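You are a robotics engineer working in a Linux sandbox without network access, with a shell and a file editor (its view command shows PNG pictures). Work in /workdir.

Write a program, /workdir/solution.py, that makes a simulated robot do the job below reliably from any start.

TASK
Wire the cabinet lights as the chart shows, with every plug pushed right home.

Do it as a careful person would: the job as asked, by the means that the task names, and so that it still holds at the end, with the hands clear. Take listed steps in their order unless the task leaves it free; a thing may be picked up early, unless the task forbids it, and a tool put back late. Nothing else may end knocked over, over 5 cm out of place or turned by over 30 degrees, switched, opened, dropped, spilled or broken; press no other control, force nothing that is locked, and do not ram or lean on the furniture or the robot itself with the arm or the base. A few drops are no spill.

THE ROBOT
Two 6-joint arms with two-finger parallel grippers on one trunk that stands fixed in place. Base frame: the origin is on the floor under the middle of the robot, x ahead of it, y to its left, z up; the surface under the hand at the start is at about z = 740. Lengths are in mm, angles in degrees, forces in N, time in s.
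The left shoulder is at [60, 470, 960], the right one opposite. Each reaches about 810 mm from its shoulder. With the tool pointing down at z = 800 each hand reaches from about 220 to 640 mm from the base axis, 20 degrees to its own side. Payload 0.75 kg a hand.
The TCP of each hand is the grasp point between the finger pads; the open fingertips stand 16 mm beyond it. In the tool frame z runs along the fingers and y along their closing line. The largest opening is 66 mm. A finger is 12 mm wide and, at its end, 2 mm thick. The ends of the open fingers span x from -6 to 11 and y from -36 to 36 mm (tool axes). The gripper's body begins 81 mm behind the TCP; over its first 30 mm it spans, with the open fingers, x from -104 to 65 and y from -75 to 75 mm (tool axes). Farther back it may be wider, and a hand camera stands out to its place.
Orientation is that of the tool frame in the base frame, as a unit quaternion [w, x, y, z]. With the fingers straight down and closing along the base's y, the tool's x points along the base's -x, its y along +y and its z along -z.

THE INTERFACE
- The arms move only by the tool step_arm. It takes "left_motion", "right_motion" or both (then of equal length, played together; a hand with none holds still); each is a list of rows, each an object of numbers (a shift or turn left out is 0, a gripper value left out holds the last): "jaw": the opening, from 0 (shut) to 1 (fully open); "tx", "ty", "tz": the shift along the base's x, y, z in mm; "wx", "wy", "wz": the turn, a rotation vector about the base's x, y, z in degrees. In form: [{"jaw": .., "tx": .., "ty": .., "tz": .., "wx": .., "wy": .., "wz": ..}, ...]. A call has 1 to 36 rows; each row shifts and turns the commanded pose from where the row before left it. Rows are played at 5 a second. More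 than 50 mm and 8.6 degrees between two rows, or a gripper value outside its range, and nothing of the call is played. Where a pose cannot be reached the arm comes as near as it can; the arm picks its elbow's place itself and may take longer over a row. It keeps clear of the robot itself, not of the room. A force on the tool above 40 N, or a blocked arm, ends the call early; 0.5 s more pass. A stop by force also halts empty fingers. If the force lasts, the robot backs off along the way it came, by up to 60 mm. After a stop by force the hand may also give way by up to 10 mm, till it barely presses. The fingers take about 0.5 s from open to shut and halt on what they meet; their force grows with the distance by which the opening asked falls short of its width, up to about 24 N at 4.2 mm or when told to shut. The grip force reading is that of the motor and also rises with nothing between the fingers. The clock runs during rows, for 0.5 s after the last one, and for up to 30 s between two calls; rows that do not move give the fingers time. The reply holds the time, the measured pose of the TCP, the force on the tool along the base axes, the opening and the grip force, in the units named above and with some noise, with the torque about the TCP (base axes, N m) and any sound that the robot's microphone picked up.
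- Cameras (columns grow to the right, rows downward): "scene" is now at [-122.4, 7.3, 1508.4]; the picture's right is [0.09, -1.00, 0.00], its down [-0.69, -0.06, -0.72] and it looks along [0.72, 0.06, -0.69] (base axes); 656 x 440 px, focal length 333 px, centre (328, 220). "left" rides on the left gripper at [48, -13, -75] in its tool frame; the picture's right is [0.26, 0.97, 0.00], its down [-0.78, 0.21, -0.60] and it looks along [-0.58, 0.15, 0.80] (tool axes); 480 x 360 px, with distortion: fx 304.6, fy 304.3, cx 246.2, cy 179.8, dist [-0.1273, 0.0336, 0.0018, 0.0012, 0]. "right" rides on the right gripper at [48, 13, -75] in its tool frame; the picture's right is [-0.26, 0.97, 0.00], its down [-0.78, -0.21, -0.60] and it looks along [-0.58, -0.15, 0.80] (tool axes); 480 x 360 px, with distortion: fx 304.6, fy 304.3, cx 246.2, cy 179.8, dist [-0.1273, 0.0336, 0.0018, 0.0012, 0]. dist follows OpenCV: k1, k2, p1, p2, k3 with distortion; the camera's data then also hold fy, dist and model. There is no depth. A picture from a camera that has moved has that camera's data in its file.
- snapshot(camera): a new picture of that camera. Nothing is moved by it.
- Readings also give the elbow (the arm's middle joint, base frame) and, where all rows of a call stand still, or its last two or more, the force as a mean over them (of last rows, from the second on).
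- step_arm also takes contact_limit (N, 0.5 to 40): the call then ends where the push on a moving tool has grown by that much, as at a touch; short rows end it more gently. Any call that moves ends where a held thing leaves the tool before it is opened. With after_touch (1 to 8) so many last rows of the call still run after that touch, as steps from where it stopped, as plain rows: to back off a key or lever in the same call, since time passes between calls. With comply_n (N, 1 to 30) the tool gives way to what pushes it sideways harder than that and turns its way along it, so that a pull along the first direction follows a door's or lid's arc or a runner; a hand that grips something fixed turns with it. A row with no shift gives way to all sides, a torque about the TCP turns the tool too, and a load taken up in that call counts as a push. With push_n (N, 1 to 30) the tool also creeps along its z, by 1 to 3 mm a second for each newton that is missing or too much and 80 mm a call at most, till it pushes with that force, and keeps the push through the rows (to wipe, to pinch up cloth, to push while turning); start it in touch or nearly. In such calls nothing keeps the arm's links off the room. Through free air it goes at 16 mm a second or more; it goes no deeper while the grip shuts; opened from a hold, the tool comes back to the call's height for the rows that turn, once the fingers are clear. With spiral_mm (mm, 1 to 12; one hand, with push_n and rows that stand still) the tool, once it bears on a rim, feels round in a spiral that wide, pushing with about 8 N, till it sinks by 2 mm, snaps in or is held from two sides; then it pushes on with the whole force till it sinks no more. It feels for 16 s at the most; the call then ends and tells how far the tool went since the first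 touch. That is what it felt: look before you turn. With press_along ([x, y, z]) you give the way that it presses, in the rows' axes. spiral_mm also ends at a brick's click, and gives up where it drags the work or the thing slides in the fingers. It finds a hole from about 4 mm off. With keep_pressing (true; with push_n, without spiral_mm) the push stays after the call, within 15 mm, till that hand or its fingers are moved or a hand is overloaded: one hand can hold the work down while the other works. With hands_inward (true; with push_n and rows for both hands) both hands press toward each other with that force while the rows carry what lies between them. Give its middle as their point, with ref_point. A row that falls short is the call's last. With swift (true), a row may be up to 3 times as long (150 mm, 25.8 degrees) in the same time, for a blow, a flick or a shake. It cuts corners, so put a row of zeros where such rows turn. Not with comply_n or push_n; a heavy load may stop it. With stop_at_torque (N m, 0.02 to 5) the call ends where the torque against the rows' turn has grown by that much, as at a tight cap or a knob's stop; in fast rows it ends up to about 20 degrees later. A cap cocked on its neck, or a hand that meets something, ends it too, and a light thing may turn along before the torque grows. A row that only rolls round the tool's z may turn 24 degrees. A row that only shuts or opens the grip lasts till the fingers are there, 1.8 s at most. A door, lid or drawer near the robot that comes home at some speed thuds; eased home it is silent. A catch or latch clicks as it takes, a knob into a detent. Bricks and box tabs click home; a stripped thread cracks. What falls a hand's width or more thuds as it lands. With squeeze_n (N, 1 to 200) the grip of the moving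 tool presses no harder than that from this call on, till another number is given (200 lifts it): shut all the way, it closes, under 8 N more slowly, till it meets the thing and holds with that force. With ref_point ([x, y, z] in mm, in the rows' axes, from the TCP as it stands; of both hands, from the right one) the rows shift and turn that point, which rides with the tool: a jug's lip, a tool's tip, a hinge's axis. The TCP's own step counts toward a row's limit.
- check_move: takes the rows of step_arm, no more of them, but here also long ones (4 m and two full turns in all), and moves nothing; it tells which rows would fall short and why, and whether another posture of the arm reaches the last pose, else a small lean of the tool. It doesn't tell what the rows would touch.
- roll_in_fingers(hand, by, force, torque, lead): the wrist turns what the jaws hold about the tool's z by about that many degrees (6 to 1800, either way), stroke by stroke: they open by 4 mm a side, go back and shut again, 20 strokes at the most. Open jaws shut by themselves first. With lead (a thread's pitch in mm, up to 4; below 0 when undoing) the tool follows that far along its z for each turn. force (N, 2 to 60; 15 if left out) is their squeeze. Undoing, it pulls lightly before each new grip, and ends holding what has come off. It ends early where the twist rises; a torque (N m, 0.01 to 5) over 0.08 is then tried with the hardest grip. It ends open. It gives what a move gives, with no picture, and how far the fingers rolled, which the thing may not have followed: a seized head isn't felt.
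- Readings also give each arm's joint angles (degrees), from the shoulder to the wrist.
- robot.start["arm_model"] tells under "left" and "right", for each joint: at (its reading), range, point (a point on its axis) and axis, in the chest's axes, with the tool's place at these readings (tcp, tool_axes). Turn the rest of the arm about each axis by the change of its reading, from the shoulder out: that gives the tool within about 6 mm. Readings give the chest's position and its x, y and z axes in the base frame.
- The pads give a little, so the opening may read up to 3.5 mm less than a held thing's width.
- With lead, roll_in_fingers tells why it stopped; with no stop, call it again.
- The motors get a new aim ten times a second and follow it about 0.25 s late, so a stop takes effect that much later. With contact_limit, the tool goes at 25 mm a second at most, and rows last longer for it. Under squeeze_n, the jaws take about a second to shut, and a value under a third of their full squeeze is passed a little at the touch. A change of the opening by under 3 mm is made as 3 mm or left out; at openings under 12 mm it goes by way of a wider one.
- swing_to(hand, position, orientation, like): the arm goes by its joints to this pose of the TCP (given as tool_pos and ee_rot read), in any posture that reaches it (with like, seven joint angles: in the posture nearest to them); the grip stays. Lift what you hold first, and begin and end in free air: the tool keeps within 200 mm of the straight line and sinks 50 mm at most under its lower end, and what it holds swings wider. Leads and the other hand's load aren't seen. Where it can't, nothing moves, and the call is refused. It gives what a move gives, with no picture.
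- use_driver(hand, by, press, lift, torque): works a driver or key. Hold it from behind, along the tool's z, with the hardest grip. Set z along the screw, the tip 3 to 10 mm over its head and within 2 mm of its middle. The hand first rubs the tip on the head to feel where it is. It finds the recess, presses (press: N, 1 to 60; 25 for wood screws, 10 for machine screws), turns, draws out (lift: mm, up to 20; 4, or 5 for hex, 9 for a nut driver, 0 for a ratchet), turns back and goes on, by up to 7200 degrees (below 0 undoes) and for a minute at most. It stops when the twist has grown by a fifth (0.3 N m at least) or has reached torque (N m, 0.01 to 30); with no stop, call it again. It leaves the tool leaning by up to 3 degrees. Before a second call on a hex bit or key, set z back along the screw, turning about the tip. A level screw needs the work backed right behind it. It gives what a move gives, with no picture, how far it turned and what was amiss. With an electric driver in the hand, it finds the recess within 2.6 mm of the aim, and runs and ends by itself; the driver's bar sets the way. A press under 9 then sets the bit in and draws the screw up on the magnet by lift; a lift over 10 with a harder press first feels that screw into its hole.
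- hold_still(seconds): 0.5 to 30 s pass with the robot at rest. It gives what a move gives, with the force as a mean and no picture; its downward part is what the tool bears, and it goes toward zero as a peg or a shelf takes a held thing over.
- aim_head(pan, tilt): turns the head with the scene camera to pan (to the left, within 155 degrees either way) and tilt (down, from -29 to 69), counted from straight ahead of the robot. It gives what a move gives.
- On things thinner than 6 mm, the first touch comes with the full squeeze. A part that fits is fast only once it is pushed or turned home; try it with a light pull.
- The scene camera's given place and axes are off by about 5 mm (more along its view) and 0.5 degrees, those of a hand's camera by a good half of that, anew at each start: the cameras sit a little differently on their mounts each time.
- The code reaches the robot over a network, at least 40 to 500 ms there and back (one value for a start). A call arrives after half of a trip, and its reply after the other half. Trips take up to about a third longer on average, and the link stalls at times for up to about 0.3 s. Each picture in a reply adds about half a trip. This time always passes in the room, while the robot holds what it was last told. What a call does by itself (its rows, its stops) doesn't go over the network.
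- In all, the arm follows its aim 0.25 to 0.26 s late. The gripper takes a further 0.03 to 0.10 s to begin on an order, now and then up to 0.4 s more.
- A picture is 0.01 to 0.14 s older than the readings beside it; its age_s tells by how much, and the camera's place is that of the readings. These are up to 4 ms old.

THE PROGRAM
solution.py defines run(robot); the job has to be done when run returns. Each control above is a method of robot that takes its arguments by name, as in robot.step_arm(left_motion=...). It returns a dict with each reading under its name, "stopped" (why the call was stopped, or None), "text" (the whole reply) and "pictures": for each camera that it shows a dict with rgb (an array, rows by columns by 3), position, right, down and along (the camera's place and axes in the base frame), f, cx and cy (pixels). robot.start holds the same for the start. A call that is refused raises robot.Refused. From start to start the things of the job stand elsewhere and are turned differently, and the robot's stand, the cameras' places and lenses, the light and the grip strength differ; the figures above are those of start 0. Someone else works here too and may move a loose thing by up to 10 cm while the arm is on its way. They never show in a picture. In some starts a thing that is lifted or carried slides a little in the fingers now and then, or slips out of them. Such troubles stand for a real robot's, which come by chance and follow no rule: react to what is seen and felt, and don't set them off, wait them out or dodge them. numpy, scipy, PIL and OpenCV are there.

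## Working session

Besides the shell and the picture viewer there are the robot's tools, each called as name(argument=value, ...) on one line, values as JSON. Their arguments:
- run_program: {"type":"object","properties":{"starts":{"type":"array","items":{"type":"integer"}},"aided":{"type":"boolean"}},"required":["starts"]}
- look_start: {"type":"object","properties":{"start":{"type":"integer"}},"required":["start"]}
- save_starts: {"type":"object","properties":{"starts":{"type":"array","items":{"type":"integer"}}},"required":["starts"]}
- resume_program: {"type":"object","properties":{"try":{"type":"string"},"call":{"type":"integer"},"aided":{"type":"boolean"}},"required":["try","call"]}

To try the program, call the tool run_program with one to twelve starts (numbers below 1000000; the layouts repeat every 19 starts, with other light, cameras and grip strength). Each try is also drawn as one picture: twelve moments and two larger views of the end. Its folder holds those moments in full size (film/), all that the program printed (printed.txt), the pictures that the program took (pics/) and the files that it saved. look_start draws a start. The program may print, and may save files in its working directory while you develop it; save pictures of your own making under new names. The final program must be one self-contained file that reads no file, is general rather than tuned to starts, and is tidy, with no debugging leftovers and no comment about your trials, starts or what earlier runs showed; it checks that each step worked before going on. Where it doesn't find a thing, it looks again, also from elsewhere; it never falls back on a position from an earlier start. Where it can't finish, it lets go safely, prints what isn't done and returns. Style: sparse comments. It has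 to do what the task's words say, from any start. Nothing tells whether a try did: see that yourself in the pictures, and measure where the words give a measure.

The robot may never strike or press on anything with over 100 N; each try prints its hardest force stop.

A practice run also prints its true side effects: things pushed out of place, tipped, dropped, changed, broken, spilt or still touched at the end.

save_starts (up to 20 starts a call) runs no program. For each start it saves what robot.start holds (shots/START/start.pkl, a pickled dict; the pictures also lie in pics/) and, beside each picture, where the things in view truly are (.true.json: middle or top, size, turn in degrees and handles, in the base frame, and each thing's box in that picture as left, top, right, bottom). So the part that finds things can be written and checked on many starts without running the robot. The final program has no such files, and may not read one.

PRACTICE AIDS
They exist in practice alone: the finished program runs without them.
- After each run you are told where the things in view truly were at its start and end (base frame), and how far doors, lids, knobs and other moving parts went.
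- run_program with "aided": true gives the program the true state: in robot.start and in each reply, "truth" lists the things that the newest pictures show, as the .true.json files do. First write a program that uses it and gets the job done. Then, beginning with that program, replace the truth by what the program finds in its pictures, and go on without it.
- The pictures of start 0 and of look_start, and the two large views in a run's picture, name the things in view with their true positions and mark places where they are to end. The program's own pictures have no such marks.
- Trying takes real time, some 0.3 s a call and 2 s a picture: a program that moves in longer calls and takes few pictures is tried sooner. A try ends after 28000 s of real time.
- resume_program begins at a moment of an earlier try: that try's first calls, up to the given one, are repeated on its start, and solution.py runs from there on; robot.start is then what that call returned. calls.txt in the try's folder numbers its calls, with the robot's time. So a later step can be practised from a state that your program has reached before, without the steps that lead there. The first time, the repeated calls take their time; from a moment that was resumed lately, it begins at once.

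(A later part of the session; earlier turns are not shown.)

run_program(starts=[38,41,42,44,47,51,52,55], aided=true)

```text
start 38: the program ran to its end; ended at 987 s after 672 calls; force stops 0; side effects: none; picture: runs/012_start38/film.png
truly, at the start (base frame, mm): black lead middle [463.0, 350.0, 761.0]; black plug middle [562.0, 390.0, 764.0], turned -90.0 degrees; black plug middle [562.0, 310.0, 764.0], turned -90.0 degrees; black lead middle [463.0, 205.0, 761.0]; black plug middle [562.0, 245.0, 764.0], turned -90.0 degrees; black plug middle [562.0, 165.0, 764.0], turned -90.0 degrees; white lead middle [463.0, 60.0, 761.0]; white plug middle [554.0, 100.0, 764.0], turned -90.0 degrees; white plug middle [554.0, 20.0, 764.0], turned -90.0 degrees; white lead middle [463.0, -85.0, 761.0]; white plug middle [554.0, -45.0, 764.0], turned -90.0 degrees; white plug middle [554.0, -125.0, 764.0], turned -90.0 degrees; white lead middle [463.0, -230.0, 761.0]; white plug middle [554.0, -190.0, 764.0], turned -90.0 degrees; white plug middle [554.0, -270.0, 764.0], turned -90.0 degrees; light panel middle [403.0, 60.0, 762.0], turned -90.0 degrees
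truly, at the end (base frame, mm): black lead middle [321.0, 161.0, 774.0]; black plug middle [339.0, 242.0, 771.0], turned -90.0 degrees; black plug middle [339.0, 46.0, 771.0], turned 89.0 degrees; black lead middle [309.0, 224.0, 770.0]; black plug middle [339.0, 320.0, 771.0], turned -90.0 degrees; black plug middle [339.0, 208.0, 771.0], turned -90.0 degrees; white lead middle [251.0, 94.0, 775.0]; white plug middle [331.0, 12.0, 771.0], turned -90.0 degrees; white plug middle [329.0, 130.0, 772.0], turned 91.0 degrees; white lead middle [250.0, -100.0, 767.0]; white plug middle [331.0, -140.0, 771.0], turned 90.0 degrees; white plug middle [331.0, -22.0, 771.0], turned -90.0 degrees; white lead middle [253.0, -132.0, 770.0]; white plug middle [331.0, -240.0, 771.0], turned -90.0 degrees; white plug middle [331.0, -56.0, 771.0], turned 90.0 degrees; rubber mallet middle [590.0, -523.0, 889.0], turned 90.0 degrees
All plugs are home.

start 41: the program ran to its end; ended at 1377 s after 777 calls; force stops 1, the hardest at 40 N; side effects: cl white2 lead is still touched; cl white3 lead is still touched; picture: runs/012_start41/film.png
truly, at the start (base frame, mm): black lead middle [413.0, 250.0, 761.0]; black plug middle [512.0, 290.0, 764.0], turned -90.0 degrees; black plug middle [512.0, 210.0, 764.0], turned -90.0 degrees; black lead middle [413.0, 105.0, 761.0]; black plug middle [512.0, 145.0, 764.0], turned -90.0 degrees; black plug middle [512.0, 65.0, 764.0], turned -90.0 degrees; white lead middle [413.0, -40.0, 761.0]; white plug middle [504.0, 0.0, 764.0], turned -90.0 degrees; white plug middle [504.0, -80.0, 764.0], turned -90.0 degrees; white lead middle [413.0, -185.0, 761.0]; white plug middle [504.0, -145.0, 764.0], turned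 -90.0 degrees; white plug middle [504.0, -225.0, 764.0], turned -90.0 degrees; white lead middle [413.0, -330.0, 761.0]; white plug middle [504.0, -290.0, 764.0], turned -90.0 degrees; white plug middle [504.0, -370.0, 764.0], turned -90.0 degrees; light panel middle [353.0, -40.0, 762.0], turned -90.0 degrees
truly, at the end (base frame, mm): black lead middle [266.0, 63.0, 771.0]; black plug middle [289.0, 142.0, 771.0], turned -90.0 degrees; black plug middle [289.0, -54.0, 771.0], turned 90.0 degrees; black lead middle [250.0, 123.0, 767.0]; black plug middle [290.0, 219.0, 771.0], turned -90.0 degrees; black plug middle [289.0, 108.0, 771.0], turned -90.0 degrees; white lead middle [201.0, -55.0, 768.0]; white plug middle [281.0, -89.0, 771.0], turned 90.0 degrees; white plug middle [281.0, 30.0, 771.0], turned -90.0 degrees; white lead middle [206.0, -198.0, 795.0]; white plug middle [281.0, -241.0, 771.0], turned 90.0 degrees; white plug middle [281.0, -122.0, 771.0], turned -91.0 degrees; white lead middle [216.0, -227.0, 788.0]; white plug middle [281.0, -341.0, 771.0], turned -90.0 degrees; white plug middle [280.0, -156.0, 771.0], turned 90.0 degrees; orange t-shirt middle [388.0, 498.0, 784.0], its own corners (two of the hem, then the upper outer ends) [[380.0, 592.0, 743.0], [406.0, 488.0, 742.0], [259.0, 579.0, 752.0], [447.0, 567.0, 741.0]], the middle of its top edge [356.0, 388.0, 745.0], 12% lying open
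All plugs are home.

start 42: the program ran to its end; ended at 1016 s after 686 calls; force stops 3, the hardest at 40 N; side effects: none; picture: runs/012_start42/film.png
truly, at the start (base frame, mm): black lead middle [463.0, 400.0, 761.0]; black plug middle [562.0, 440.0, 764.0], turned -90.0 degrees; black plug middle [562.0, 360.0, 764.0], turned -90.0 degrees; black lead middle [463.0, 255.0, 761.0]; black plug middle [562.0, 295.0, 764.0], turned -90.0 degrees; black plug middle [562.0, 215.0, 764.0], turned -90.0 degrees; white lead middle [463.0, 110.0, 761.0]; white plug middle [554.0, 150.0, 764.0], turned -90.0 degrees; white plug middle [554.0, 70.0, 764.0], turned -90.0 degrees; white lead middle [463.0, -35.0, 761.0]; white plug middle [554.0, 5.0, 764.0], turned -90.0 degrees; white plug middle [554.0, -75.0, 764.0], turned -90.0 degrees; white lead middle [463.0, -180.0, 761.0]; white plug middle [554.0, -140.0, 764.0], turned -90.0 degrees; white plug middle [554.0, -220.0, 764.0], turned -90.0 degrees; light panel middle [403.0, 110.0, 762.0], turned -90.0 degrees
truly, at the end (base frame, mm): black lead middle [259.0, 215.0, 780.0]; black plug middle [336.0, 293.0, 771.0], turned -90.0 degrees; black plug middle [337.0, 97.0, 771.0], turned 94.0 degrees; black lead middle [267.0, 272.0, 772.0]; black plug middle [338.0, 371.0, 771.0], turned -90.0 degrees; black plug middle [338.0, 259.0, 771.0], turned -90.0 degrees; white lead middle [246.0, 103.0, 774.0]; white plug middle [329.0, 63.0, 771.0], turned 90.0 degrees; white plug middle [329.0, 181.0, 771.0], turned -91.0 degrees; white lead middle [257.0, -59.0, 773.0]; white plug middle [328.0, -89.0, 771.0], turned 90.0 degrees; white plug middle [329.0, 29.0, 771.0], turned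 -91.0 degrees; white lead middle [252.0, -107.0, 778.0]; white plug middle [327.0, -189.0, 771.0], turned 90.0 degrees; white plug middle [329.0, -5.0, 771.0], turned -90.0 degrees; rubber mallet middle [590.0, -473.0, 889.0], turned 90.0 degrees
the plug is not where it was
the fingers do not hold the plug
All plugs are home.

start 44: the program ran to its end; ended at 770 s after 566 calls; force stops 1, the hardest at 40 N; side effects: none; picture: runs/012_start44/film.png
truly, at the start (base frame, mm): black lead middle [502.0, 263.0, 761.0]; black plug middle [601.0, 304.0, 764.0], turned -90.0 degrees; black plug middle [601.0, 224.0, 764.0], turned -90.0 degrees; black lead middle [503.0, 118.0, 761.0]; black plug middle [601.0, 159.0, 764.0], turned -90.0 degrees; black plug middle [602.0, 79.0, 764.0], turned -90.0 degrees; white lead middle [503.0, -27.0, 761.0]; white plug middle [595.0, -66.0, 764.0], turned -90.0 degrees; white lead middle [504.0, -172.0, 761.0]; white plug middle [595.0, -131.0, 764.0], turned -90.0 degrees; white plug middle [595.0, -211.0, 764.0], turned -90.0 degrees; white lead middle [505.0, -317.0, 761.0]; white plug middle [596.0, -276.0, 764.0], turned -90.0 degrees; white plug middle [596.0, -356.0, 764.0], turned -90.0 degrees; orange t-shirt middle [488.0, 498.0, 784.0], its own corners (two of the hem, then the upper outer ends) [[480.0, 592.0, 743.0], [506.0, 488.0, 742.0], [359.0, 579.0, 752.0], [547.0, 567.0, 741.0]], the middle of its top edge [456.0, 388.0, 745.0], 12% lying open; light panel middle [443.0, -27.0, 762.0], turned -90.0 degrees
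truly, at the end (base frame, mm): black lead middle [300.0, 80.0, 773.0]; black plug middle [377.0, 155.0, 771.0], turned -89.0 degrees; black plug middle [378.0, -41.0, 771.0], turned 90.0 degrees; black lead middle [291.0, 143.0, 772.0]; black plug middle [377.0, 233.0, 771.0], turned -89.0 degrees; black plug middle [377.0, 121.0, 771.0], turned -89.0 degrees; white lead middle [503.0, -27.0, 761.0]; white plug middle [595.0, -66.0, 764.0], turned -89.0 degrees; white lead middle [522.0, -163.0, 762.0]; white lead middle [505.0, -317.0, 761.0]; white plug middle [596.0, -276.0, 764.0], turned -90.0 degrees; white plug middle [596.0, -356.0, 764.0], turned -89.0 degrees; orange t-shirt middle [488.0, 498.0, 784.0], its own corners (two of the hem, then the upper outer ends) [[480.0, 592.0, 743.0], [506.0, 488.0, 742.0], [359.0, 579.0, 752.0], [547.0, 567.0, 741.0]], the middle of its top edge [456.0, 388.0, 745.0], 12% lying open; rubber mallet middle [640.0, -623.0, 889.0], turned 90.0 degrees
the socket is not to be seen
the socket is not to be seen
the socket is not to be seen
the socket is not to be seen
the socket is not to be seen
the socket is not to be seen
the socket is not to be seen
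the socket is not to be seen
the socket is not to be seen
the socket is not to be seen
the socket is not to be seen
the socket is not to be seen
Not plugged home: lamp A, splitter A, splitter B, lamp B, splitter C, lamp C

start 47: the program ran to its end; ended at 858 s after 620 calls; force stops 5, the hardest at 40 N; side effects: none; picture: runs/012_start47/film.png
truly, at the start (base frame, mm): black lead middle [513.0, 300.0, 761.0]; black plug middle [612.0, 340.0, 764.0], turned -90.0 degrees; black plug middle [612.0, 260.0, 764.0], turned -90.0 degrees; black lead middle [513.0, 155.0, 761.0]; black plug middle [612.0, 195.0, 764.0], turned -90.0 degrees; black plug middle [612.0, 115.0, 764.0], turned -90.0 degrees; white lead middle [513.0, 10.0, 761.0]; white plug middle [604.0, 50.0, 764.0], turned -90.0 degrees; white plug middle [604.0, -30.0, 764.0], turned -90.0 degrees; white lead middle [513.0, -135.0, 761.0]; white plug middle [604.0, -95.0, 764.0], turned -90.0 degrees; white plug middle [604.0, -175.0, 764.0], turned -90.0 degrees; white lead middle [513.0, -280.0, 761.0]; white plug middle [604.0, -240.0, 764.0], turned -90.0 degrees; white plug middle [604.0, -320.0, 764.0], turned -90.0 degrees; light panel middle [453.0, 10.0, 762.0], turned -90.0 degrees
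truly, at the end (base frame, mm): black lead middle [296.0, 251.0, 777.0]; black plug middle [388.0, 192.0, 771.0], turned -90.0 degrees; black plug middle [388.0, 271.0, 771.0], turned 90.0 degrees; black lead middle [301.0, 89.0, 777.0]; black plug middle [388.0, -3.0, 771.0], turned -90.0 degrees; black plug middle [388.0, 158.0, 771.0], turned 90.0 degrees; white lead middle [349.0, 53.0, 777.0]; white plug middle [380.0, 81.0, 771.0], turned -90.0 degrees; white plug middle [379.0, -38.0, 771.0], turned 91.0 degrees; white lead middle [297.0, -151.0, 766.0]; white plug middle [380.0, -189.0, 771.0], turned 90.0 degrees; white plug middle [380.0, -71.0, 771.0], turned -91.0 degrees; white lead middle [302.0, -182.0, 770.0]; white plug middle [380.0, -290.0, 771.0], turned -90.0 degrees; white plug middle [380.0, -106.0, 771.0], turned 91.0 degrees; orange t-shirt middle [487.0, 548.0, 784.0], its own corners (two of the hem, then the upper outer ends) [[479.0, 642.0, 743.0], [506.0, 538.0, 742.0], [359.0, 629.0, 752.0], [547.0, 617.0, 741.0]], the middle of its top edge [456.0, 438.0, 745.0], 12% lying open
All plugs are home.

start 51: the program crashed; ended at 0 s after 0 calls; force stops 0; side effects: none; picture: runs/012_start51/film.png
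truly, at the start (base frame, mm): black lead middle [513.0, 350.0, 761.0]; black plug middle [612.0, 390.0, 764.0], turned -90.0 degrees; black plug middle [612.0, 310.0, 764.0], turned -90.0 degrees; black lead middle [513.0, 205.0, 761.0]; black plug middle [612.0, 245.0, 764.0], turned -90.0 degrees; black plug middle [612.0, 165.0, 764.0], turned -90.0 degrees; white lead middle [513.0, 60.0, 761.0]; white lead middle [513.0, -85.0, 761.0]; white plug middle [604.0, -45.0, 764.0], turned -90.0 degrees; white plug middle [604.0, -125.0, 764.0], turned -90.0 degrees; white lead middle [513.0, -230.0, 761.0]; white plug middle [604.0, -190.0, 764.0], turned -90.0 degrees; white plug middle [604.0, -270.0, 764.0], turned -90.0 degrees; orange t-shirt middle [488.0, 598.0, 784.0], its own corners (two of the hem, then the upper outer ends) [[480.0, 692.0, 743.0], [506.0, 588.0, 742.0], [359.0, 679.0, 752.0], [547.0, 667.0, 741.0]], the middle of its top edge [456.0, 488.0, 745.0], 12% lying open; rubber mallet middle [640.0, -523.0, 889.0], turned 90.0 degrees; dowelled rail middle [810.0, -540.0, 880.0], turned -93.0 degrees
truly, at the end (base frame, mm): black lead middle [513.0, 350.0, 761.0]; black plug middle [612.0, 390.0, 764.0], turned -90.0 degrees; black plug middle [612.0, 310.0, 764.0], turned -90.0 degrees; black lead middle [513.0, 205.0, 761.0]; black plug middle [612.0, 245.0, 764.0], turned -90.0 degrees; black plug middle [612.0, 165.0, 764.0], turned -90.0 degrees; white lead middle [513.0, 60.0, 761.0]; white lead middle [513.0, -85.0, 761.0]; white plug middle [604.0, -45.0, 764.0], turned -90.0 degrees; white plug middle [604.0, -125.0, 764.0], turned -90.0 degrees; white lead middle [513.0, -230.0, 761.0]; white plug middle [604.0, -190.0,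 764.0], turned -90.0 degrees; white plug middle [604.0, -270.0, 764.0], turned -90.0 degrees; orange t-shirt middle [488.0, 598.0, 784.0], its own corners (two of the hem, then the upper outer ends) [[480.0, 692.0, 743.0], [506.0, 588.0, 742.0], [359.0, 679.0, 752.0], [547.0, 667.0, 741.0]], the middle of its top edge [456.0, 488.0, 745.0], 12% lying open; rubber mallet middle [640.0, -523.0, 889.0], turned 90.0 degrees; dowelled rail middle [810.0, -540.0, 880.0], turned -93.0 degrees
Traceback (most recent call last):
  File "solution.py", line 1486, in run
    b=[x for x in t if x['name']=='light panel'][0]['centre'];_S['org']=np.array([b[0]-63,b[1]+10,758.])
      ~~~~~~~~~~~~~~~~~~~~~~~~~~~~~~~~~~~~~~~~~~^^^
IndexError: list index out of range

start 52: the program ran to its end; ended at 1481 s after 497 calls; force stops 0; side effects: none; picture: runs/012_start52/film.png
truly, at the start (base frame, mm): black lead middle [510.0, 421.0, 761.0]; black plug middle [609.0, 460.0, 764.0], turned -90.0 degrees; black plug middle [609.0, 380.0, 764.0], turned -90.0 degrees; black lead middle [509.0, 276.0, 761.0]; black plug middle [608.0, 315.0, 764.0], turned -90.0 degrees; black plug middle [608.0, 235.0, 764.0], turned -90.0 degrees; white lead middle [508.0, 131.0, 761.0]; white plug middle [600.0, 170.0, 764.0], turned -90.0 degrees; white plug middle [599.0, 90.0, 764.0], turned -90.0 degrees; white lead middle [508.0, -14.0, 761.0]; white plug middle [599.0, 25.0, 764.0], turned -90.0 degrees; white plug middle [598.0, -55.0, 764.0], turned -90.0 degrees; white lead middle [507.0, -159.0, 761.0]; white plug middle [598.0, -120.0, 764.0], turned -90.0 degrees; white plug middle [598.0, -200.0, 764.0], turned -90.0 degrees; light panel middle [448.0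, 131.0, 762.0], turned -90.0 degrees
truly, at the end (base frame, mm): black lead middle [406.0, 379.0, 774.0]; black plug middle [523.0, 476.0, 764.0], turned 139.0 degrees; black plug middle [374.0, 391.0, 771.0], turned -90.0 degrees; black lead middle [302.0, 312.0, 780.0]; black plug middle [374.0, 313.0, 771.0], turned -90.0 degrees; black plug middle [375.0, 279.0, 771.0], turned 91.0 degrees; white lead middle [502.0, 132.0, 761.0]; white plug middle [593.0, 172.0, 764.0], turned -90.0 degrees; white plug middle [593.0, 93.0, 764.0], turned -89.0 degrees; white lead middle [503.0, -13.0, 761.0]; white plug middle [594.0, 28.0, 764.0], turned -90.0 degrees; white plug middle [595.0, -53.0, 764.0], turned -89.0 degrees; white lead middle [505.0, -158.0, 761.0]; white plug middle [595.0, -117.0, 764.0], turned -89.0 degrees; white plug middle [596.0, -197.0, 764.0], turned -89.0 degrees; rubber mallet middle [640.0, -473.0, 889.0], turned 90.0 degrees
the plug is not where it was
the plug is not where it was
no loose black plug is to be seen
the plug is not where it was
the plug is not where it was
the plug is not where it was
the plug is not where it was
the fingers do not hold the plug
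the plug is not where it was
the plug is not where it was
no loose black plug is to be seen
the plug is not where it was
the plug is not where it was
the plug is not where it was
the plug is not where it was
Not plugged home: splitter IN, lamp A, splitter A, splitter B, lamp B, splitter C, lamp C

start 55: the program ran to its end; ended at 1192 s after 613 calls; force stops 0; side effects: none; picture: runs/012_start55/film.png
truly, at the start (base frame, mm): black lead middle [513.0, 450.0, 761.0]; black plug middle [612.0, 490.0, 764.0], turned -90.0 degrees; black plug middle [612.0, 410.0, 764.0], turned -90.0 degrees; black lead middle [513.0, 305.0, 761.0]; black plug middle [612.0, 345.0, 764.0], turned -90.0 degrees; black plug middle [612.0, 265.0, 764.0], turned -90.0 degrees; white lead middle [513.0, 160.0, 761.0]; white plug middle [604.0, 200.0, 764.0], turned -90.0 degrees; white plug middle [604.0, 120.0, 764.0], turned -90.0 degrees; white lead middle [513.0, 15.0, 761.0]; white plug middle [604.0, -25.0, 764.0], turned -90.0 degrees; white lead middle [513.0, -130.0, 761.0]; white plug middle [604.0, -170.0, 764.0], turned -90.0 degrees; light panel middle [453.0, 160.0, 762.0], turned -90.0 degrees; rubber mallet middle [640.0, -423.0, 889.0], turned 90.0 degrees; orange t-shirt middle [488.0, 698.0, 784.0], its own corners (two of the hem, then the upper outer ends) [[480.0, 792.0, 743.0], [506.0, 688.0, 742.0], [359.0, 779.0, 752.0], [547.0, 767.0, 741.0]], the middle of its top edge [456.0, 588.0, 745.0], 12% lying open
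truly, at the end (base frame, mm): black lead middle [334.0, 287.0, 770.0]; black plug middle [388.0, 148.0, 771.0], turned 89.0 degrees; black plug middle [388.0, 421.0, 771.0], turned -90.0 degrees; black lead middle [314.0, 342.0, 779.0]; black plug middle [388.0, 343.0, 771.0], turned -90.0 degrees; black plug middle [388.0, 309.0, 771.0], turned 90.0 degrees; white lead middle [296.0, 154.0, 773.0]; white plug middle [380.0, 113.0, 771.0], turned 90.0 degrees; white plug middle [380.0, 231.0, 771.0], turned -91.0 degrees; white lead middle [410.0, 141.0, 767.0]; white plug middle [379.0, 79.0, 771.0], turned -90.0 degrees; white plug middle [537.0, 92.0, 765.0], turned 55.0 degrees; white lead middle [513.0, -130.0, 761.0]; white plug middle [604.0, -90.0, 764.0], turned -90.0 degrees; white plug middle [604.0, -170.0, 764.0], turned -90.0 degrees; rubber mallet middle [640.0, -423.0, 889.0], turned 90.0 degrees
the plug is not where it was
no loose black plug is to be seen
Not plugged home: lamp B, splitter C, lamp C
```

```bash
cd /workdir && wc -l src/*.py && cat src/e_task.py
```

```text
   84 src/a_geometry.py
  331 src/b_vision.py
  208 src/c_arm.py
  208 src/d_find.py
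  581 src/e_task.py
 1412 total
HEEL, TOE = np.array([7.9, 0, 16.2]), np.array([-1.8, 0, 16.2])
FINGER_BACK = np.array([(x, 2 + 0.44 * up, 16.2 - up) for up in (0, 8, 16, 24) for x in (7.9 + 0.2 * up, -1.8 - 0.35 * up)])
GRIPPER_CORNERS = np.array([(x, y, -81) for x in (-104, 65) for y in (-75, 75)])
REACH, CLEAR_Z, CARRY_Z, HOIST_Z = 588.0, 110.0, 75.0, 190.0
# The lean of the fingers against a plug: the best one, and the greatest that still shows its pin and socket.
BEST_PITCH, WORK_PITCH = 4, 20
# The hand that holds the panel keeps this far from the other one, and this near to the panel's middle.
HOLD_GAP, HOLD_RANGE = 200, 330
# Pushes in the order tried: the force, and the radius of a sway that frees a wedged pin.
PUSHES = ((15, 0), (21, 0), (18, 3.5), (25, 0), (19, 3.5), (27, 0), (27, 0))


def pin_tip(kind):
    return (BODY_LENGTH / 2 + PINS[kind][1]) * X


def boot_end(plug):
    return carry(plug, -(BODY_LENGTH / 2 + BOOT_LENGTH) * X)


def plug_at(socket, depth=None, rise=0.0):
    """The pose of a plug whose pin is this deep in the socket, or right home."""
    kind = SOCKET_KIND[socket]
    depth = PINS[kind][1] if depth is None else depth
    return pose(np.array([depth, SOCKETS[socket], SOCKET_Z + rise]) - pin_tip(kind))


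def fingertip_height(hand):
    return carry(hand, [HEEL, TOE])[:, 2].min()


def grasp_pose(plug, pitch, lift=0.0):
    """The hand astride the plug's body with its fingertips at the underside, then drawn back by lift."""
    hand = hand_pose((0, 0, 0), pitch - dip(plug), heading(plug))
    underside = plug[:3, 3] + turn(heading(plug) * Z) @ turn(dip(plug) * Y) @ (-8, 0, -BODY_WIDTH / 2)
    hand[:3, 3] = underside - hand[:3, :3] @ (HEEL + lift * Z)
    return hand


def fouling(hand, opening):
    """How deep the fingers would be in a box."""
    points = np.concatenate([(FINGER_BACK + opening / 2 * Y) * [1, side, 1] for side in (1, -1)])
    x, y, z = carry(hand, points).T
    return np.max((ground(x, y) == BOX_HEIGHT) * np.maximum(BOX_HEIGHT - z, 0))


def clears_chart(hand):
    x, _, z = carry(hand, GRIPPER_CORNERS).T
    return (x < PANEL_X[1] + 5 + 0.5 * (z - TABLE_Z)).all()


def facing(arm, plug):
    """The plug, turned a little if the wrist could not roll far enough to line up with it."""
    twist = arm.twist(grasp_pose(plug, 0))
    return nudged(plug, np.r_[0, 0, 0, 0, 0, np.clip(twist, -163, 163) - twist])


def best_pitch(arm, plug, socket=None, reach=REACH):
    """The cost and the lean of this arm's best grasp on the plug, fit for the socket if one is given."""
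    options, plug = [(np.inf, BEST_PITCH)], facing(arm, plug)
    if socket and abs(SOCKETS[socket] - arm.sign * HOLD_GAP) > HOLD_RANGE:
        return options[0]
    for pitch in range(-12, (WORK_PITCH if socket else 42) + 1, 2):
        hand = grasp_pose(plug, pitch)
        stretch = max(arm.stretch(hand), arm.stretch(grasp_pose(plug_at(socket), pitch)) + 15 if socket else 0)
        if clears_chart(hand) and stretch < reach and -35 < pitch - dip(plug) < 43:
            options.append((abs(pitch - BEST_PITCH) + 2 * fouling(hand, 22), pitch))
    return min(options)


def within_reach(arm, goal):
    while arm.stretch(goal) > REACH - 8:
        goal = nudged(goal, np.r_[5 * unit(arm.shoulder - carry(goal, -200 * Z)), 0, 0, 0])
    return goal


def clearance(kind, plug):
    """How far the plug's lowest point is above what it lies on."""
    return carry(plug, np.concatenate(PLUG_PARTS[kind]))[:, 2].min() - ground(*plug[:2, 3])


def measure(view, kind, guess, doubt):
    """Where a loose plug lies, seen from close by: flat, unless a tilt fits much better."""
    level = pose(guess[:3, 3], turn(heading(guess) * Z))
    plug, share = fit_plug(view, kind, level, (doubt, doubt, 0.5 * doubt, 0, 0, doubt), 2 * doubt, hops=1)
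    if share < 0.85:
        tilted, tilted_share = fit_plug(view, kind, guess, (doubt, doubt, 0.7 * doubt, 14, 14, doubt), 2 * doubt, hops=3)
        if tilted_share > share + 0.1 and not sunk(tilted) and not -18 < clearance(kind, tilted) < -6:
            plug, share = tilted, tilted_share
    if share < 0.5:
        raise Trouble("the plug is not where it was")
    gap = clearance(kind, plug)
    if -18 < gap < (4.5 if abs(dip(plug)) < 1 else 0):
        plug = along_ray(view, plug, ray_scale(view, plug, plug[2, 3] - gap))
    return plug


def mate_side(plug, plugs):
    """Whether the other end of the plug's lead lies to its left (1) or right (-1); 0 if that is not seen."""
    ends = [other.pose[1, 3] for other in plugs if linked(plug, other)] + list(plug.cable[34:, 1][-1:])
    return np.sign(ends[0] - plug.pose[1, 3]) if ends else 0


def linked(plug, other):
    return other is not plug and (joins(plug, other) or joins(other, plug))


def unlikeliness(plug):
    level = ground(*plug.pose[:2, 3])
    return 500 * max(0.8 - plug.share, 0) + 3 * max(12 - len(plug.cable), 0) + 100 * (level > 0) + 200 * (level < 0)


class Grip:
    """A plug between an arm's fingers."""

    def __init__(self, arm, kind, lying):
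        self.arm, self.kind, self.lying = arm, kind, lying
        self.scale, self.share = 1.0, 0.0
        guess = inverse(arm.pose) @ lying
        lean = np.degrees(np.arctan2(guess[2, 0], -guess[0, 0]))
        self.held = pose(guess[:3, 3] * [1, 0, 1], hand_pose((0, 0, 0), -lean)[:3, :3])

    @property
    def pose(self):
        return self.arm.pose @ self.held

    @property
    def holds(self):
        return 9 < self.arm.opening < 18

    @property
    def is_deep(self):
        """Whether the fingertips are near the plug's underside: past its middle, yet clear of the panel at a socket."""
        return -SOCKET_Z + 0.5 < carry(inverse(self.held), HEEL)[2] < -1

    def hand_for(self, plug):
        return plug @ inverse(self.held)

    def tip(self, socket):
        return carry(self.pose, pin_tip(self.kind)) - [0, SOCKETS[socket], SOCKET_Z]

    def is_in(self, socket):
        tip = self.tip(socket)
        return tip[0] > 3.5 and np.linalg.norm(tip[1:]) < 5

    def fit(self, view, doubt, reach, hops):
        # A wide opening means that the square body is held by two opposite edges.
        roll = 45.0 if self.arm.opening > 14 else 0.0
        return fit_plug(view, self.kind, along_ray(view, self.pose, 1 / self.scale), doubt, reach, hops, roll)

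    def view(self):
        if not self.holds:
            raise Trouble("the fingers do not hold the plug")
        return self.arm.look()

    def first_look(self):
        flat = abs(dip(self.lying)) < 1
        seen, self.share = self.fit(self.view(), (4, 0.6, 3, 0, 0.5 if flat else 6, 0.4), 14, 0 if flat else 2)
        if self.share > 0.3:
            self.held = inverse(self.arm.pose) @ seen

    def look(self, wide=False):
        """Measure the plug in the fingers and the hand over the boxes; tells whether the boxes were recognised."""
        view = self.view()
        seen, self.share = self.fit(view, (0.5, 0.3, 0.5, 0, 0.3, 0.2), 0, 0)
        if self.share < 0.85:
            slid, share = self.fit(view, (5, 0.4, 4, 0, 8, 0.4), 20, 2)
            if share > max(self.share + 0.17, 0.4):
                seen, self.share = slid, share
        if self.share > 0.3:
            self.held = inverse(self.arm.pose) @ along_ray(view, seen, self.scale)
        hide_plug(view, self.kind, inverse(view.camera) @ seen)
        return self.arm.fix(view) or wide and self.arm.fix(view, wide=True)

    def touches_face(self):
        """The tip bears on the box, which tells its true distance from the camera."""
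        eye, tip = (self.arm.pose @ self.arm.mount)[:3, 3], carry(self.pose, pin_tip(self.kind))
        factor = np.clip(self.scale * (0.4 - eye[0]) / (tip[0] - eye[0]), 0.95, 1.06) / self.scale
        self.scale *= factor
        self.held = inverse(self.arm.pose) @ pose(eye + factor * (self.pose[:3, 3] - eye), self.pose[:3, :3])


class Job:
    def __init__(self, robot):
        self.robot, self.grip, self.socket = robot, None, None
        self.filled, self.home = set(), set()
        # Where the lead in hand was last known to be, where plugs lay before it was moved, and finds that proved false.
        self.lead_seen, self.earlier, self.duds = None, [], []
        base = find_panel(robot.start["pictures"]["scene"])
        base = self.search_panel() if base is None else base
        self.arms = [Arm(robot, side, base) for side in ("left", "right")]
        for arm in self.arms:
            arm.register(View(robot.start["pictures"][arm.side]))

    def search_panel(self):
        for aim in (None, (0, 48), (20, 45), (-20, 45), (0, 60)):
            if aim:
                self.robot.aim_head(pan=aim[0], tilt=aim[1])
            base = find_panel(self.robot.snapshot(camera="scene")["pictures"]["scene"])
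            if base is not None:
                return base
        raise Trouble("the light panel is not to be seen")

    def follow_panel(self):
        base = self.search_panel()
        for arm in self.arms:
            arm.rebase(base)

    def other(self, arm):
        return self.arms[arm.side == "left"]

    def nearer_arm(self, y):
        return min(self.arms, key=lambda arm: abs(arm.shoulder[1] - y))

    def park(self, arm):
        goal = arm.base @ hand_pose((330, 430 * arm.sign, PANEL_Z + 240))
        if distance(goal, arm.pose) > 40:
            arm.travel(goal, goal[2, 3] - 60)

    def overlook(self, arm, x, y, pitch=0):
        self.park(self.other(arm))
        for moved in (False, True):
            if moved:
                self.park(arm)
                self.follow_panel()
            arm.travel(within_reach(arm, hand_pose((x, y, 180), pitch)), CLEAR_Z, opening=FULL_OPENING)
            view = arm.look()
            if arm.fix(view) or arm.fix(view, wide=True):
                return view
        raise Trouble("the boxes are not to be seen")

    def views_around(self, x, y):
        """Views from ever farther to the sides: behind the boxes and before them, beginning where x is."""
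        for aside in (0, 110, -110, 220, -220):
            across = np.clip(y + aside, PANEL_Y[0] + 50, PANEL_Y[1] - 50)
            arm = self.nearer_arm(across)
            for behind in (x > BOX_DEPTH, x <= BOX_DEPTH):
                if behind:
                    yield self.overlook(arm, 50, across)
                    arm.move(within_reach(arm, hand_pose((60, across, 180), 20)))
                    yield arm.look()
                else:
                    yield self.overlook(arm, -20, across, -22)
                    yield self.overlook(arm, -75, across, -22)

    def plan(self, plug, socket):
        """The cost of getting the plug to the socket, and the arm that takes it, be it only to bring it nearer."""
        options = [(min(best_pitch(arm, plug, socket)[0], 25 + best_pitch(arm, plug)[0], 200), arm) for arm in self.arms]
        return min(options, key=lambda option: max(option[0], 6) + 0.01 * option[1].stretch(grasp_pose(plug_at(socket), 0)))

    def first_end(self, plug, plugs, sockets):
        """The cost of beginning a lead with this plug, and its socket."""
        (x, y, _), side = plug.pose[:3, 3], mate_side(plug, plugs)
        # A carried cable hooks away from its other end, so crossing the two ends leaves a plain loop.
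        socket = min(sockets, key=lambda name: -side * SOCKETS[name] if side and x > BOX_DEPTH else abs(SOCKETS[name] - y))
        # The other end is shoved outward meanwhile: better not off the panel, nor into the leads still lying.
        cost = 150 if not side or abs(y + 80 * side) > 295 else 40 * (side < 0)
        cost += 0.5 * abs(y + 40 * side - self.lead_seen[1]) + np.clip(x - 180, -60, 0)
        return cost + self.plan(plug.pose, socket)[0], socket

    def second_end(self, plug, plugs, wired):
        """How unlikely it is that this plug's cable leads to the socket `wired`."""
        boot = boot_end(plug.pose)
        span = np.linalg.norm(boot - boot_end(plug_at(wired)))
        if span > CABLE_LENGTH or any(linked(plug, other) for other in plugs):
            return np.inf
        # Behind the boxes, part of the cable is used up by its turn at the socket.
        excess = max(span - CABLE_LENGTH + 85, 0) * (boot[0] > BOX_DEPTH)
        unmoved = any(distance(plug.pose, place) < 12 for place in self.earlier)
        return 0.1 * span + excess * (40 if unmoved else 3) + 30 * (plug.cable[:, 0].min() > BOX_DEPTH + 10)

    def is_loose(self, plug):
        taken = [plug_at(socket, depth) for socket in self.filled for depth in (None, 5)]
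        return all(distance(plug.pose, place) > 13 for place in taken + self.duds)

    def find(self, kind, sockets, wired):
        """The plug to take next and its socket. The more doubtful the best find, the longer it looks on."""
        plugs = []
        for count, view in enumerate(self.views_around(*self.lead_seen)):
            for level in (0.0, BOX_HEIGHT, TABLE_Z):
                plugs = distinct(plugs + [plug for plug in find_plugs(view, kind, level) if self.is_loose(plug)])
                options = [(self.second_end(plug, plugs, wired), sockets[0]) if wired else self.first_end(plug, plugs, sockets)
                           for plug in plugs]
                costs = [cost + unlikeliness(plug) for plug, (cost, _) in zip(plugs, options)]
                if min(costs, default=np.inf) < min(90 + 30 * count, 420):
                    self.earlier = self.earlier if wired else [plug.pose for plug in plugs]
                    return plugs[np.argmin(costs)].pose, options[np.argmin(costs)][1]
        self.duds = []
        raise Trouble(f"no loose {kind} plug is to be seen")

    def grasp(self, arm, kind, lying, socket):
        """Take the plug; tells whether this grasp will do for the socket."""
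        def choose():
            direct, any_way = (best_pitch(arm, lying, goal, REACH + 10) for goal in (socket, None))
            return (*direct, True) if direct[0] < 25 + any_way[0] else (*any_way, False)

        arm.travel(within_reach(arm, grasp_pose(facing(arm, lying), choose()[1], 55)), CLEAR_Z, opening=36)
        self.duds.append(lying)
        for lift, doubt in ((20, 9), (4, 4)):
            view = arm.look()
            arm.fix(view)
            lying = measure(view, kind, lying, doubt)
            cost, pitch, direct = choose()
            if cost == np.inf:
                raise Trouble("the plug is out of reach")
            hand = grasp_pose(facing(arm, lying), pitch)
            arm.settle(hand @ pose(-lift * Z), 2.0, 28 if fouling(hand, 28) < 2 else 20)
        self.duds.pop()
        if fingertip_height(hand) < ground(*carry(hand, HEEL)[:2]) + 2:
            arm.press(-Z, 3, 6)
            if arm.pose[2, 3] > hand[2, 3] + 4:
                arm.press(-Z, 7, 6)
        else:
            arm.settle(hand, 2.0)
        self.close_on(arm, kind, lying)
        return direct and self.grip.is_deep

    def close_on(self, arm, kind, lying):
        arm.jaws(0, 4)
        self.grip = Grip(arm, kind, lying)
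        self.grip.first_look()

    def release(self, arm):
        self.grip = None
        arm.jaws(25, 3)
        arm.move(arm.pose @ pose(-45 * Z))

    def set_down(self, socket):
        """Lay the held plug flat behind the boxes, near where it lay, and where a hand can take it to the socket."""
        grip, arm = self.grip, self.grip.arm
        x, y, _ = grip.lying[:3, 3]
        yaw = np.clip(heading(grip.lying), -25, 25)
        places = [pose((along, across, BODY_WIDTH / 2), turn(yaw * Z)) for along in np.arange(max(x, 130), 124, -15)
                  for across in np.clip(y + np.arange(-120, 121, 30), PANEL_Y[0] + 40, PANEL_Y[1] - 40)]
        place = min(places, key=lambda place: distance(place, grip.lying) + abs(place[1, 3] - y)
                    + 8 * max(self.plan(place, socket)[0], 8) + 20 * max(arm.stretch(grip.hand_for(place)) - REACH, 0))
        self.lead_seen = place[:2, 3]
        goal = grip.hand_for(nudged(place, np.r_[0, 0, 5, 0, 0, 0]))
        arm.travel(goal, goal[2, 3] + 15 if grip.pose[0, 3] > BOX_DEPTH + 40 else CARRY_Z, pace=15)
        arm.press(-Z, 3, 6)
        self.release(arm)

    def carry_over(self, socket, wired):
        grip, arm = self.grip, self.grip.arm
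        if wired and grip.pose[0, 3] > -30:
            # Hoisted over its other end, the cable comes out from between the boxes and cannot catch on them.
            arm.move(nudged(arm.pose, np.r_[-10, 0, 45, 0, 0, 0]),
                     within_reach(arm, grip.hand_for(pose((10, SOCKETS[wired], HOIST_Z)))), pace=18)
            arm.move(within_reach(arm, grip.hand_for(plug_at(socket, -20, 90))), pace=18)
        hover = grip.hand_for(plug_at(socket, -12, 38))
        arm.travel(within_reach(arm, hover), CARRY_Z, pace=18)
        if not grip.look():
            self.regain_sight(socket)
            arm.travel(grip.hand_for(plug_at(socket, -12, 38)), CARRY_Z, pace=18)
        arm.settle(grip.hand_for(plug_at(socket, -11)), 2.5)
        grip.look()
        if grip.share < 0.3:
            raise Trouble("the plug lies askew in the fingers")

    def regain_sight(self, socket):
        """Look at the boxes from higher up, where the shut fingers do not hide them."""
        grip, arm = self.grip, self.grip.arm
        for moved in (False, True):
            if moved:
                self.follow_panel()
            arm.move(within_reach(arm, hand_pose((35, SOCKETS[socket], 125))), pace=18)
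            if grip.look(wide=True):
                return
        raise Trouble("the socket is not to be seen")

    def hold_panel(self, holder, beside):
        """Press the panel down and back with shut fingers, on a bare spot as near to the work as is safe."""
        lean = turn(-25 * holder.sign * X) @ hand_pose((0, 0, 0))[:3, :3]
        nearest = holder.base[0, 3] + 272
        for xs in ((105, 130), (-60, -35))[::holder.sign]:
            spots = [pose((x, beside + holder.sign * aside, 26), lean) for aside in range(HOLD_GAP, 620, 30) for x in xs]
            spots = [spot for spot in spots
                     if abs(spot[1, 3]) <= HOLD_RANGE and spot[0, 3] > nearest and holder.stretch(spot) < REACH - 23][:10]
            if spots:
                break
        else:
            raise Trouble("the panel cannot be held")
        holder.travel(within_reach(holder, spots[0] @ pose(-100 * Z)), CLEAR_Z + 30, opening=0)
        view = holder.look()
        holder.fix(view)

        def clutter(spot):
            x, y, _ = carry(spot, 26 * Z)
            image, seen = view.flatten(x + np.arange(-14.0, 15), y + np.arange(-14.0, 15), 0.0)
            red = image[..., 0] / panel_colour(view)[0]
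            return max(np.mean(seen & ((red < 0.52) | (red > 1.3))) + 0.1 * np.mean(~seen), 0.02)

        spot = min(spots, key=clutter)
        holder.move(spot @ pose(-50 * Z), spot)
        holder.press(np.array([-0.3, 0, -1]), 20, 12, comply_n=2, keep_pressing=True)

    def edge_forward(self, socket):
        """Move the pin up to the hole in short steps along its axis, until it is in or bears on something."""
        grip, ahead = self.grip, 0.0
        for step in range(16):
            grip.look()
            tip = grip.tip(socket)
            ahead = max(0.0, ahead + depth - tip[0]) if step else 0.0
            if tip[0] > 4 or ahead > 5 or grip.arm.force > 25:
                return
            lined_up = np.linalg.norm(tip[1:]) < 0.7 + 0.07 * step
            depth = max(tip[0] + 2.5, -5)
            if not lined_up and tip[0] < -0.5:
                depth = min(depth, -2.5)
            grip.arm.move(grip.hand_for(plug_at(socket, depth)))

    def enter(self, socket):
        """Put the pin's tip into the hole."""
        grip, arm = self.grip, self.grip.arm
        for attempt in range(5):
            self.edge_forward(socket)
            if not grip.is_in(socket):
                arm.press(X, 7, 6, comply_n=1)
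                grip.look()
            if -7 < grip.tip(socket)[0] <= 3.5:
                grip.touches_face()
                if attempt % 2 or np.linalg.norm(grip.tip(socket)[1:]) < 1.5:
                    arm.press(X, 10, 10, spiral_mm=3)
                    grip.look()
            if grip.is_in(socket):
                return
            self.back_out(socket)
            arm.settle(grip.hand_for(plug_at(socket, -7)), 2.5)
        raise Trouble("the pin does not find the hole")

    def back_out(self, socket):
        arm = self.grip.arm
        arm.settle(nudged(arm.pose, np.r_[-6 - max(self.grip.tip(socket)[0], 0), 0, 0, 0, 0, 0]), 2.5)

    def push_home(self, socket):
        """Push ever harder until the plug is home, then let go of it."""
        grip, arm, snapped = self.grip, self.grip.arm, False
        angles = np.linspace(0, 4 * np.pi, 25)
        swell = np.minimum(1, np.minimum(angles, angles[::-1]) / (np.pi / 2))[:, None]
        circles = np.diff(swell * (np.outer(0.6 * np.sin(angles), np.eye(6)[1]) + np.outer(np.cos(angles), np.eye(6)[2])), axis=0)
        for force, sway in PUSHES:
            reply = arm.press(X, force, 2, sway * circles) if sway else arm.press(X, force, 14, comply_n=1)
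            snapped = snapped or "snap" in reply["text"]
            if snapped or force > 20:
                grip.look()
                if grip.tip(socket)[0] > PINS[grip.kind][1] - (4.0 if snapped else 0.5):
                    self.home.add(socket)
                    break
        arm.press(X, 1, 5)
        self.release(arm)

    def connect(self, kind, sockets, wired):
        """Put a plug into one of these sockets; wired is the socket that holds the lead's other end, if any."""
        lying, self.socket = self.find(kind, sockets, wired)
        self.lead_seen, socket = lying[:2, 3], self.socket
        arm = self.plan(lying, socket)[1]
        if distance(arm.pose, lying) > distance(self.other(arm).pose, lying):
            self.overlook(arm, 20, lying[1, 3])
        if not self.grasp(arm, kind, lying, socket):
            return self.set_down(socket)
        self.carry_over(socket, wired)
        self.hold_panel(self.other(arm), SOCKETS[socket])
        self.enter(socket)
        self.filled.add(socket)
        self.duds = []
        self.lead_seen = np.array([2 * BOX_DEPTH, (SOCKETS[socket] + lying[1, 3]) / 2])
        self.push_home(socket)

    def depth_in(self, view, socket):
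        """How deep the view shows a plug to be in this socket, or None if it shows none."""
        kind = SOCKET_KIND[socket]
        fits = [fit_plug(view, kind, plug_at(socket, PINS[kind][1] - short), (3, 0.7, 0.7, 0, 1, 1), 3)
                for short in range(0, int(PINS[kind][1]) - 3, 5)]
        plug, share = max(fits, key=lambda fit: fit[1])
        return carry(plug, pin_tip(kind))[0] if share > 0.45 else None

    def secure(self, socket):
        """Look at a plug from close by, and push it again unless it is home."""
        kind, arm = SOCKET_KIND[socket], self.plan(plug_at(socket), socket)[1]
        pitch = best_pitch(arm, plug_at(socket), socket)[1]
        self.overlook(arm, -30, SOCKETS[socket])
        for lift in (50, 25):
            arm.settle(grasp_pose(plug_at(socket), pitch, lift), 3.0, 36)
            view = arm.look()
            depth = self.depth_in(view, socket) if arm.fix(view) else None
            if depth is not None:
                break
        if depth is None:
            # A cable across the plug can spoil its outline, but not its colour.
            if socket not in self.home or not body_coloured(view, kind, plug_at(socket)):
                self.filled.remove(socket)
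                self.home.discard(socket)
                self.lead_seen = plug_at(socket, -10)[:2, 3]
        elif depth > PINS[kind][1] - 1.5:
            self.home.add(socket)
        else:
            self.home.discard(socket)
            for lift in (20, 0):
                arm.settle(grasp_pose(plug_at(socket, depth), pitch, lift), 1.5, 24)
            self.socket = socket
            self.close_on(arm, kind, plug_at(socket, depth))
            self.hold_panel(self.other(arm), SOCKETS[socket])
            self.push_home(socket)

    def inspect(self):
        """Look along the row, and see to each plug that does not plainly show as right home."""
        pending = sorted(self.filled, key=SOCKETS.get)
        while pending:
            group = [socket for socket in pending if SOCKETS[socket] < SOCKETS[pending[0]] + 190]
            pending, y = pending[len(group):], (SOCKETS[group[0]] + SOCKETS[group[-1]]) / 2
            view = self.overlook(self.nearer_arm(y), -45, y)
            for socket in group:
                if (self.depth_in(view, socket) or 0) > PINS[SOCKET_KIND[socket]][1] - 1.5:
                    self.home.add(socket)
                else:
                    self.attempt(self.secure, socket)

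    def let_go(self):
        """Take the hands off the work; a plug that is not in a socket is laid down first."""
        grip = self.grip
        for arm in self.arms:
            if arm.pose[2, 3] < CLEAR_Z and not (grip and arm is grip.arm):
                self.release(arm) if arm.opening > 3 else self.park(arm)
        if grip:
            self.grip, self.lead_seen = grip, grip.pose[:2, 3]
            if grip.holds and self.socket not in self.filled:
                if -6 < grip.tip(self.socket)[0] < 20 and grip.pose[2, 3] < BOX_HEIGHT:
                    self.back_out(self.socket)
                self.set_down(self.socket)
            else:
                self.release(grip.arm)

    def attempt(self, step, *arguments):
        """Do a step; if it goes wrong, leave things so that it can be tried afresh."""
        try:
            step(*arguments)
        except (Trouble, self.robot.Refused) as trouble:
            print(trouble)
            for _ in range(3):
                try:
                    return self.let_go()
                except (Trouble, self.robot.Refused):
                    self.grip = None

    def wire_lead(self, number):
        kind, *ends = CHART[number]
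        self.lead_seen = np.array([PANEL_X[1], np.interp(number + 0.5, (0, len(CHART)), PANEL_Y[::-1])])
        secured = set()
        for _ in range(12):
            sockets = [name for name in ends if name not in self.filled]
            unsure = [name for name in ends if name in self.filled - self.home - secured]
            if unsure:
                secured.add(unsure[0])
                self.attempt(self.secure, unsure[0])
            elif sockets:
                self.attempt(self.connect, kind, sockets, next((name for name in ends if name in self.filled), None))
        return self.filled >= set(ends)

    def wire(self):
        for arm in self.arms:
            self.attempt(self.park, arm)
        for arm in self.arms[::-1]:
            self.attempt(self.overlook, arm, 0, 170 * arm.sign)
        for _ in range(3):
            wired = all(self.wire_lead(number) for number in range(len(CHART)))
            self.attempt(self.inspect)
            if not wired or len(self.home) == len(SOCKETS):
                break
        for arm in self.arms:
            self.attempt(self.park, arm)


def run(robot):
    try:
        job = Job(robot)
    except Trouble as trouble:
        print("Nothing is wired:", trouble)
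        return
    job.wire()
    missing = [socket for socket in SOCKETS if socket not in job.home]
    print("Not plugged home: " + ", ".join(missing) if missing else "All plugs are home.")
```

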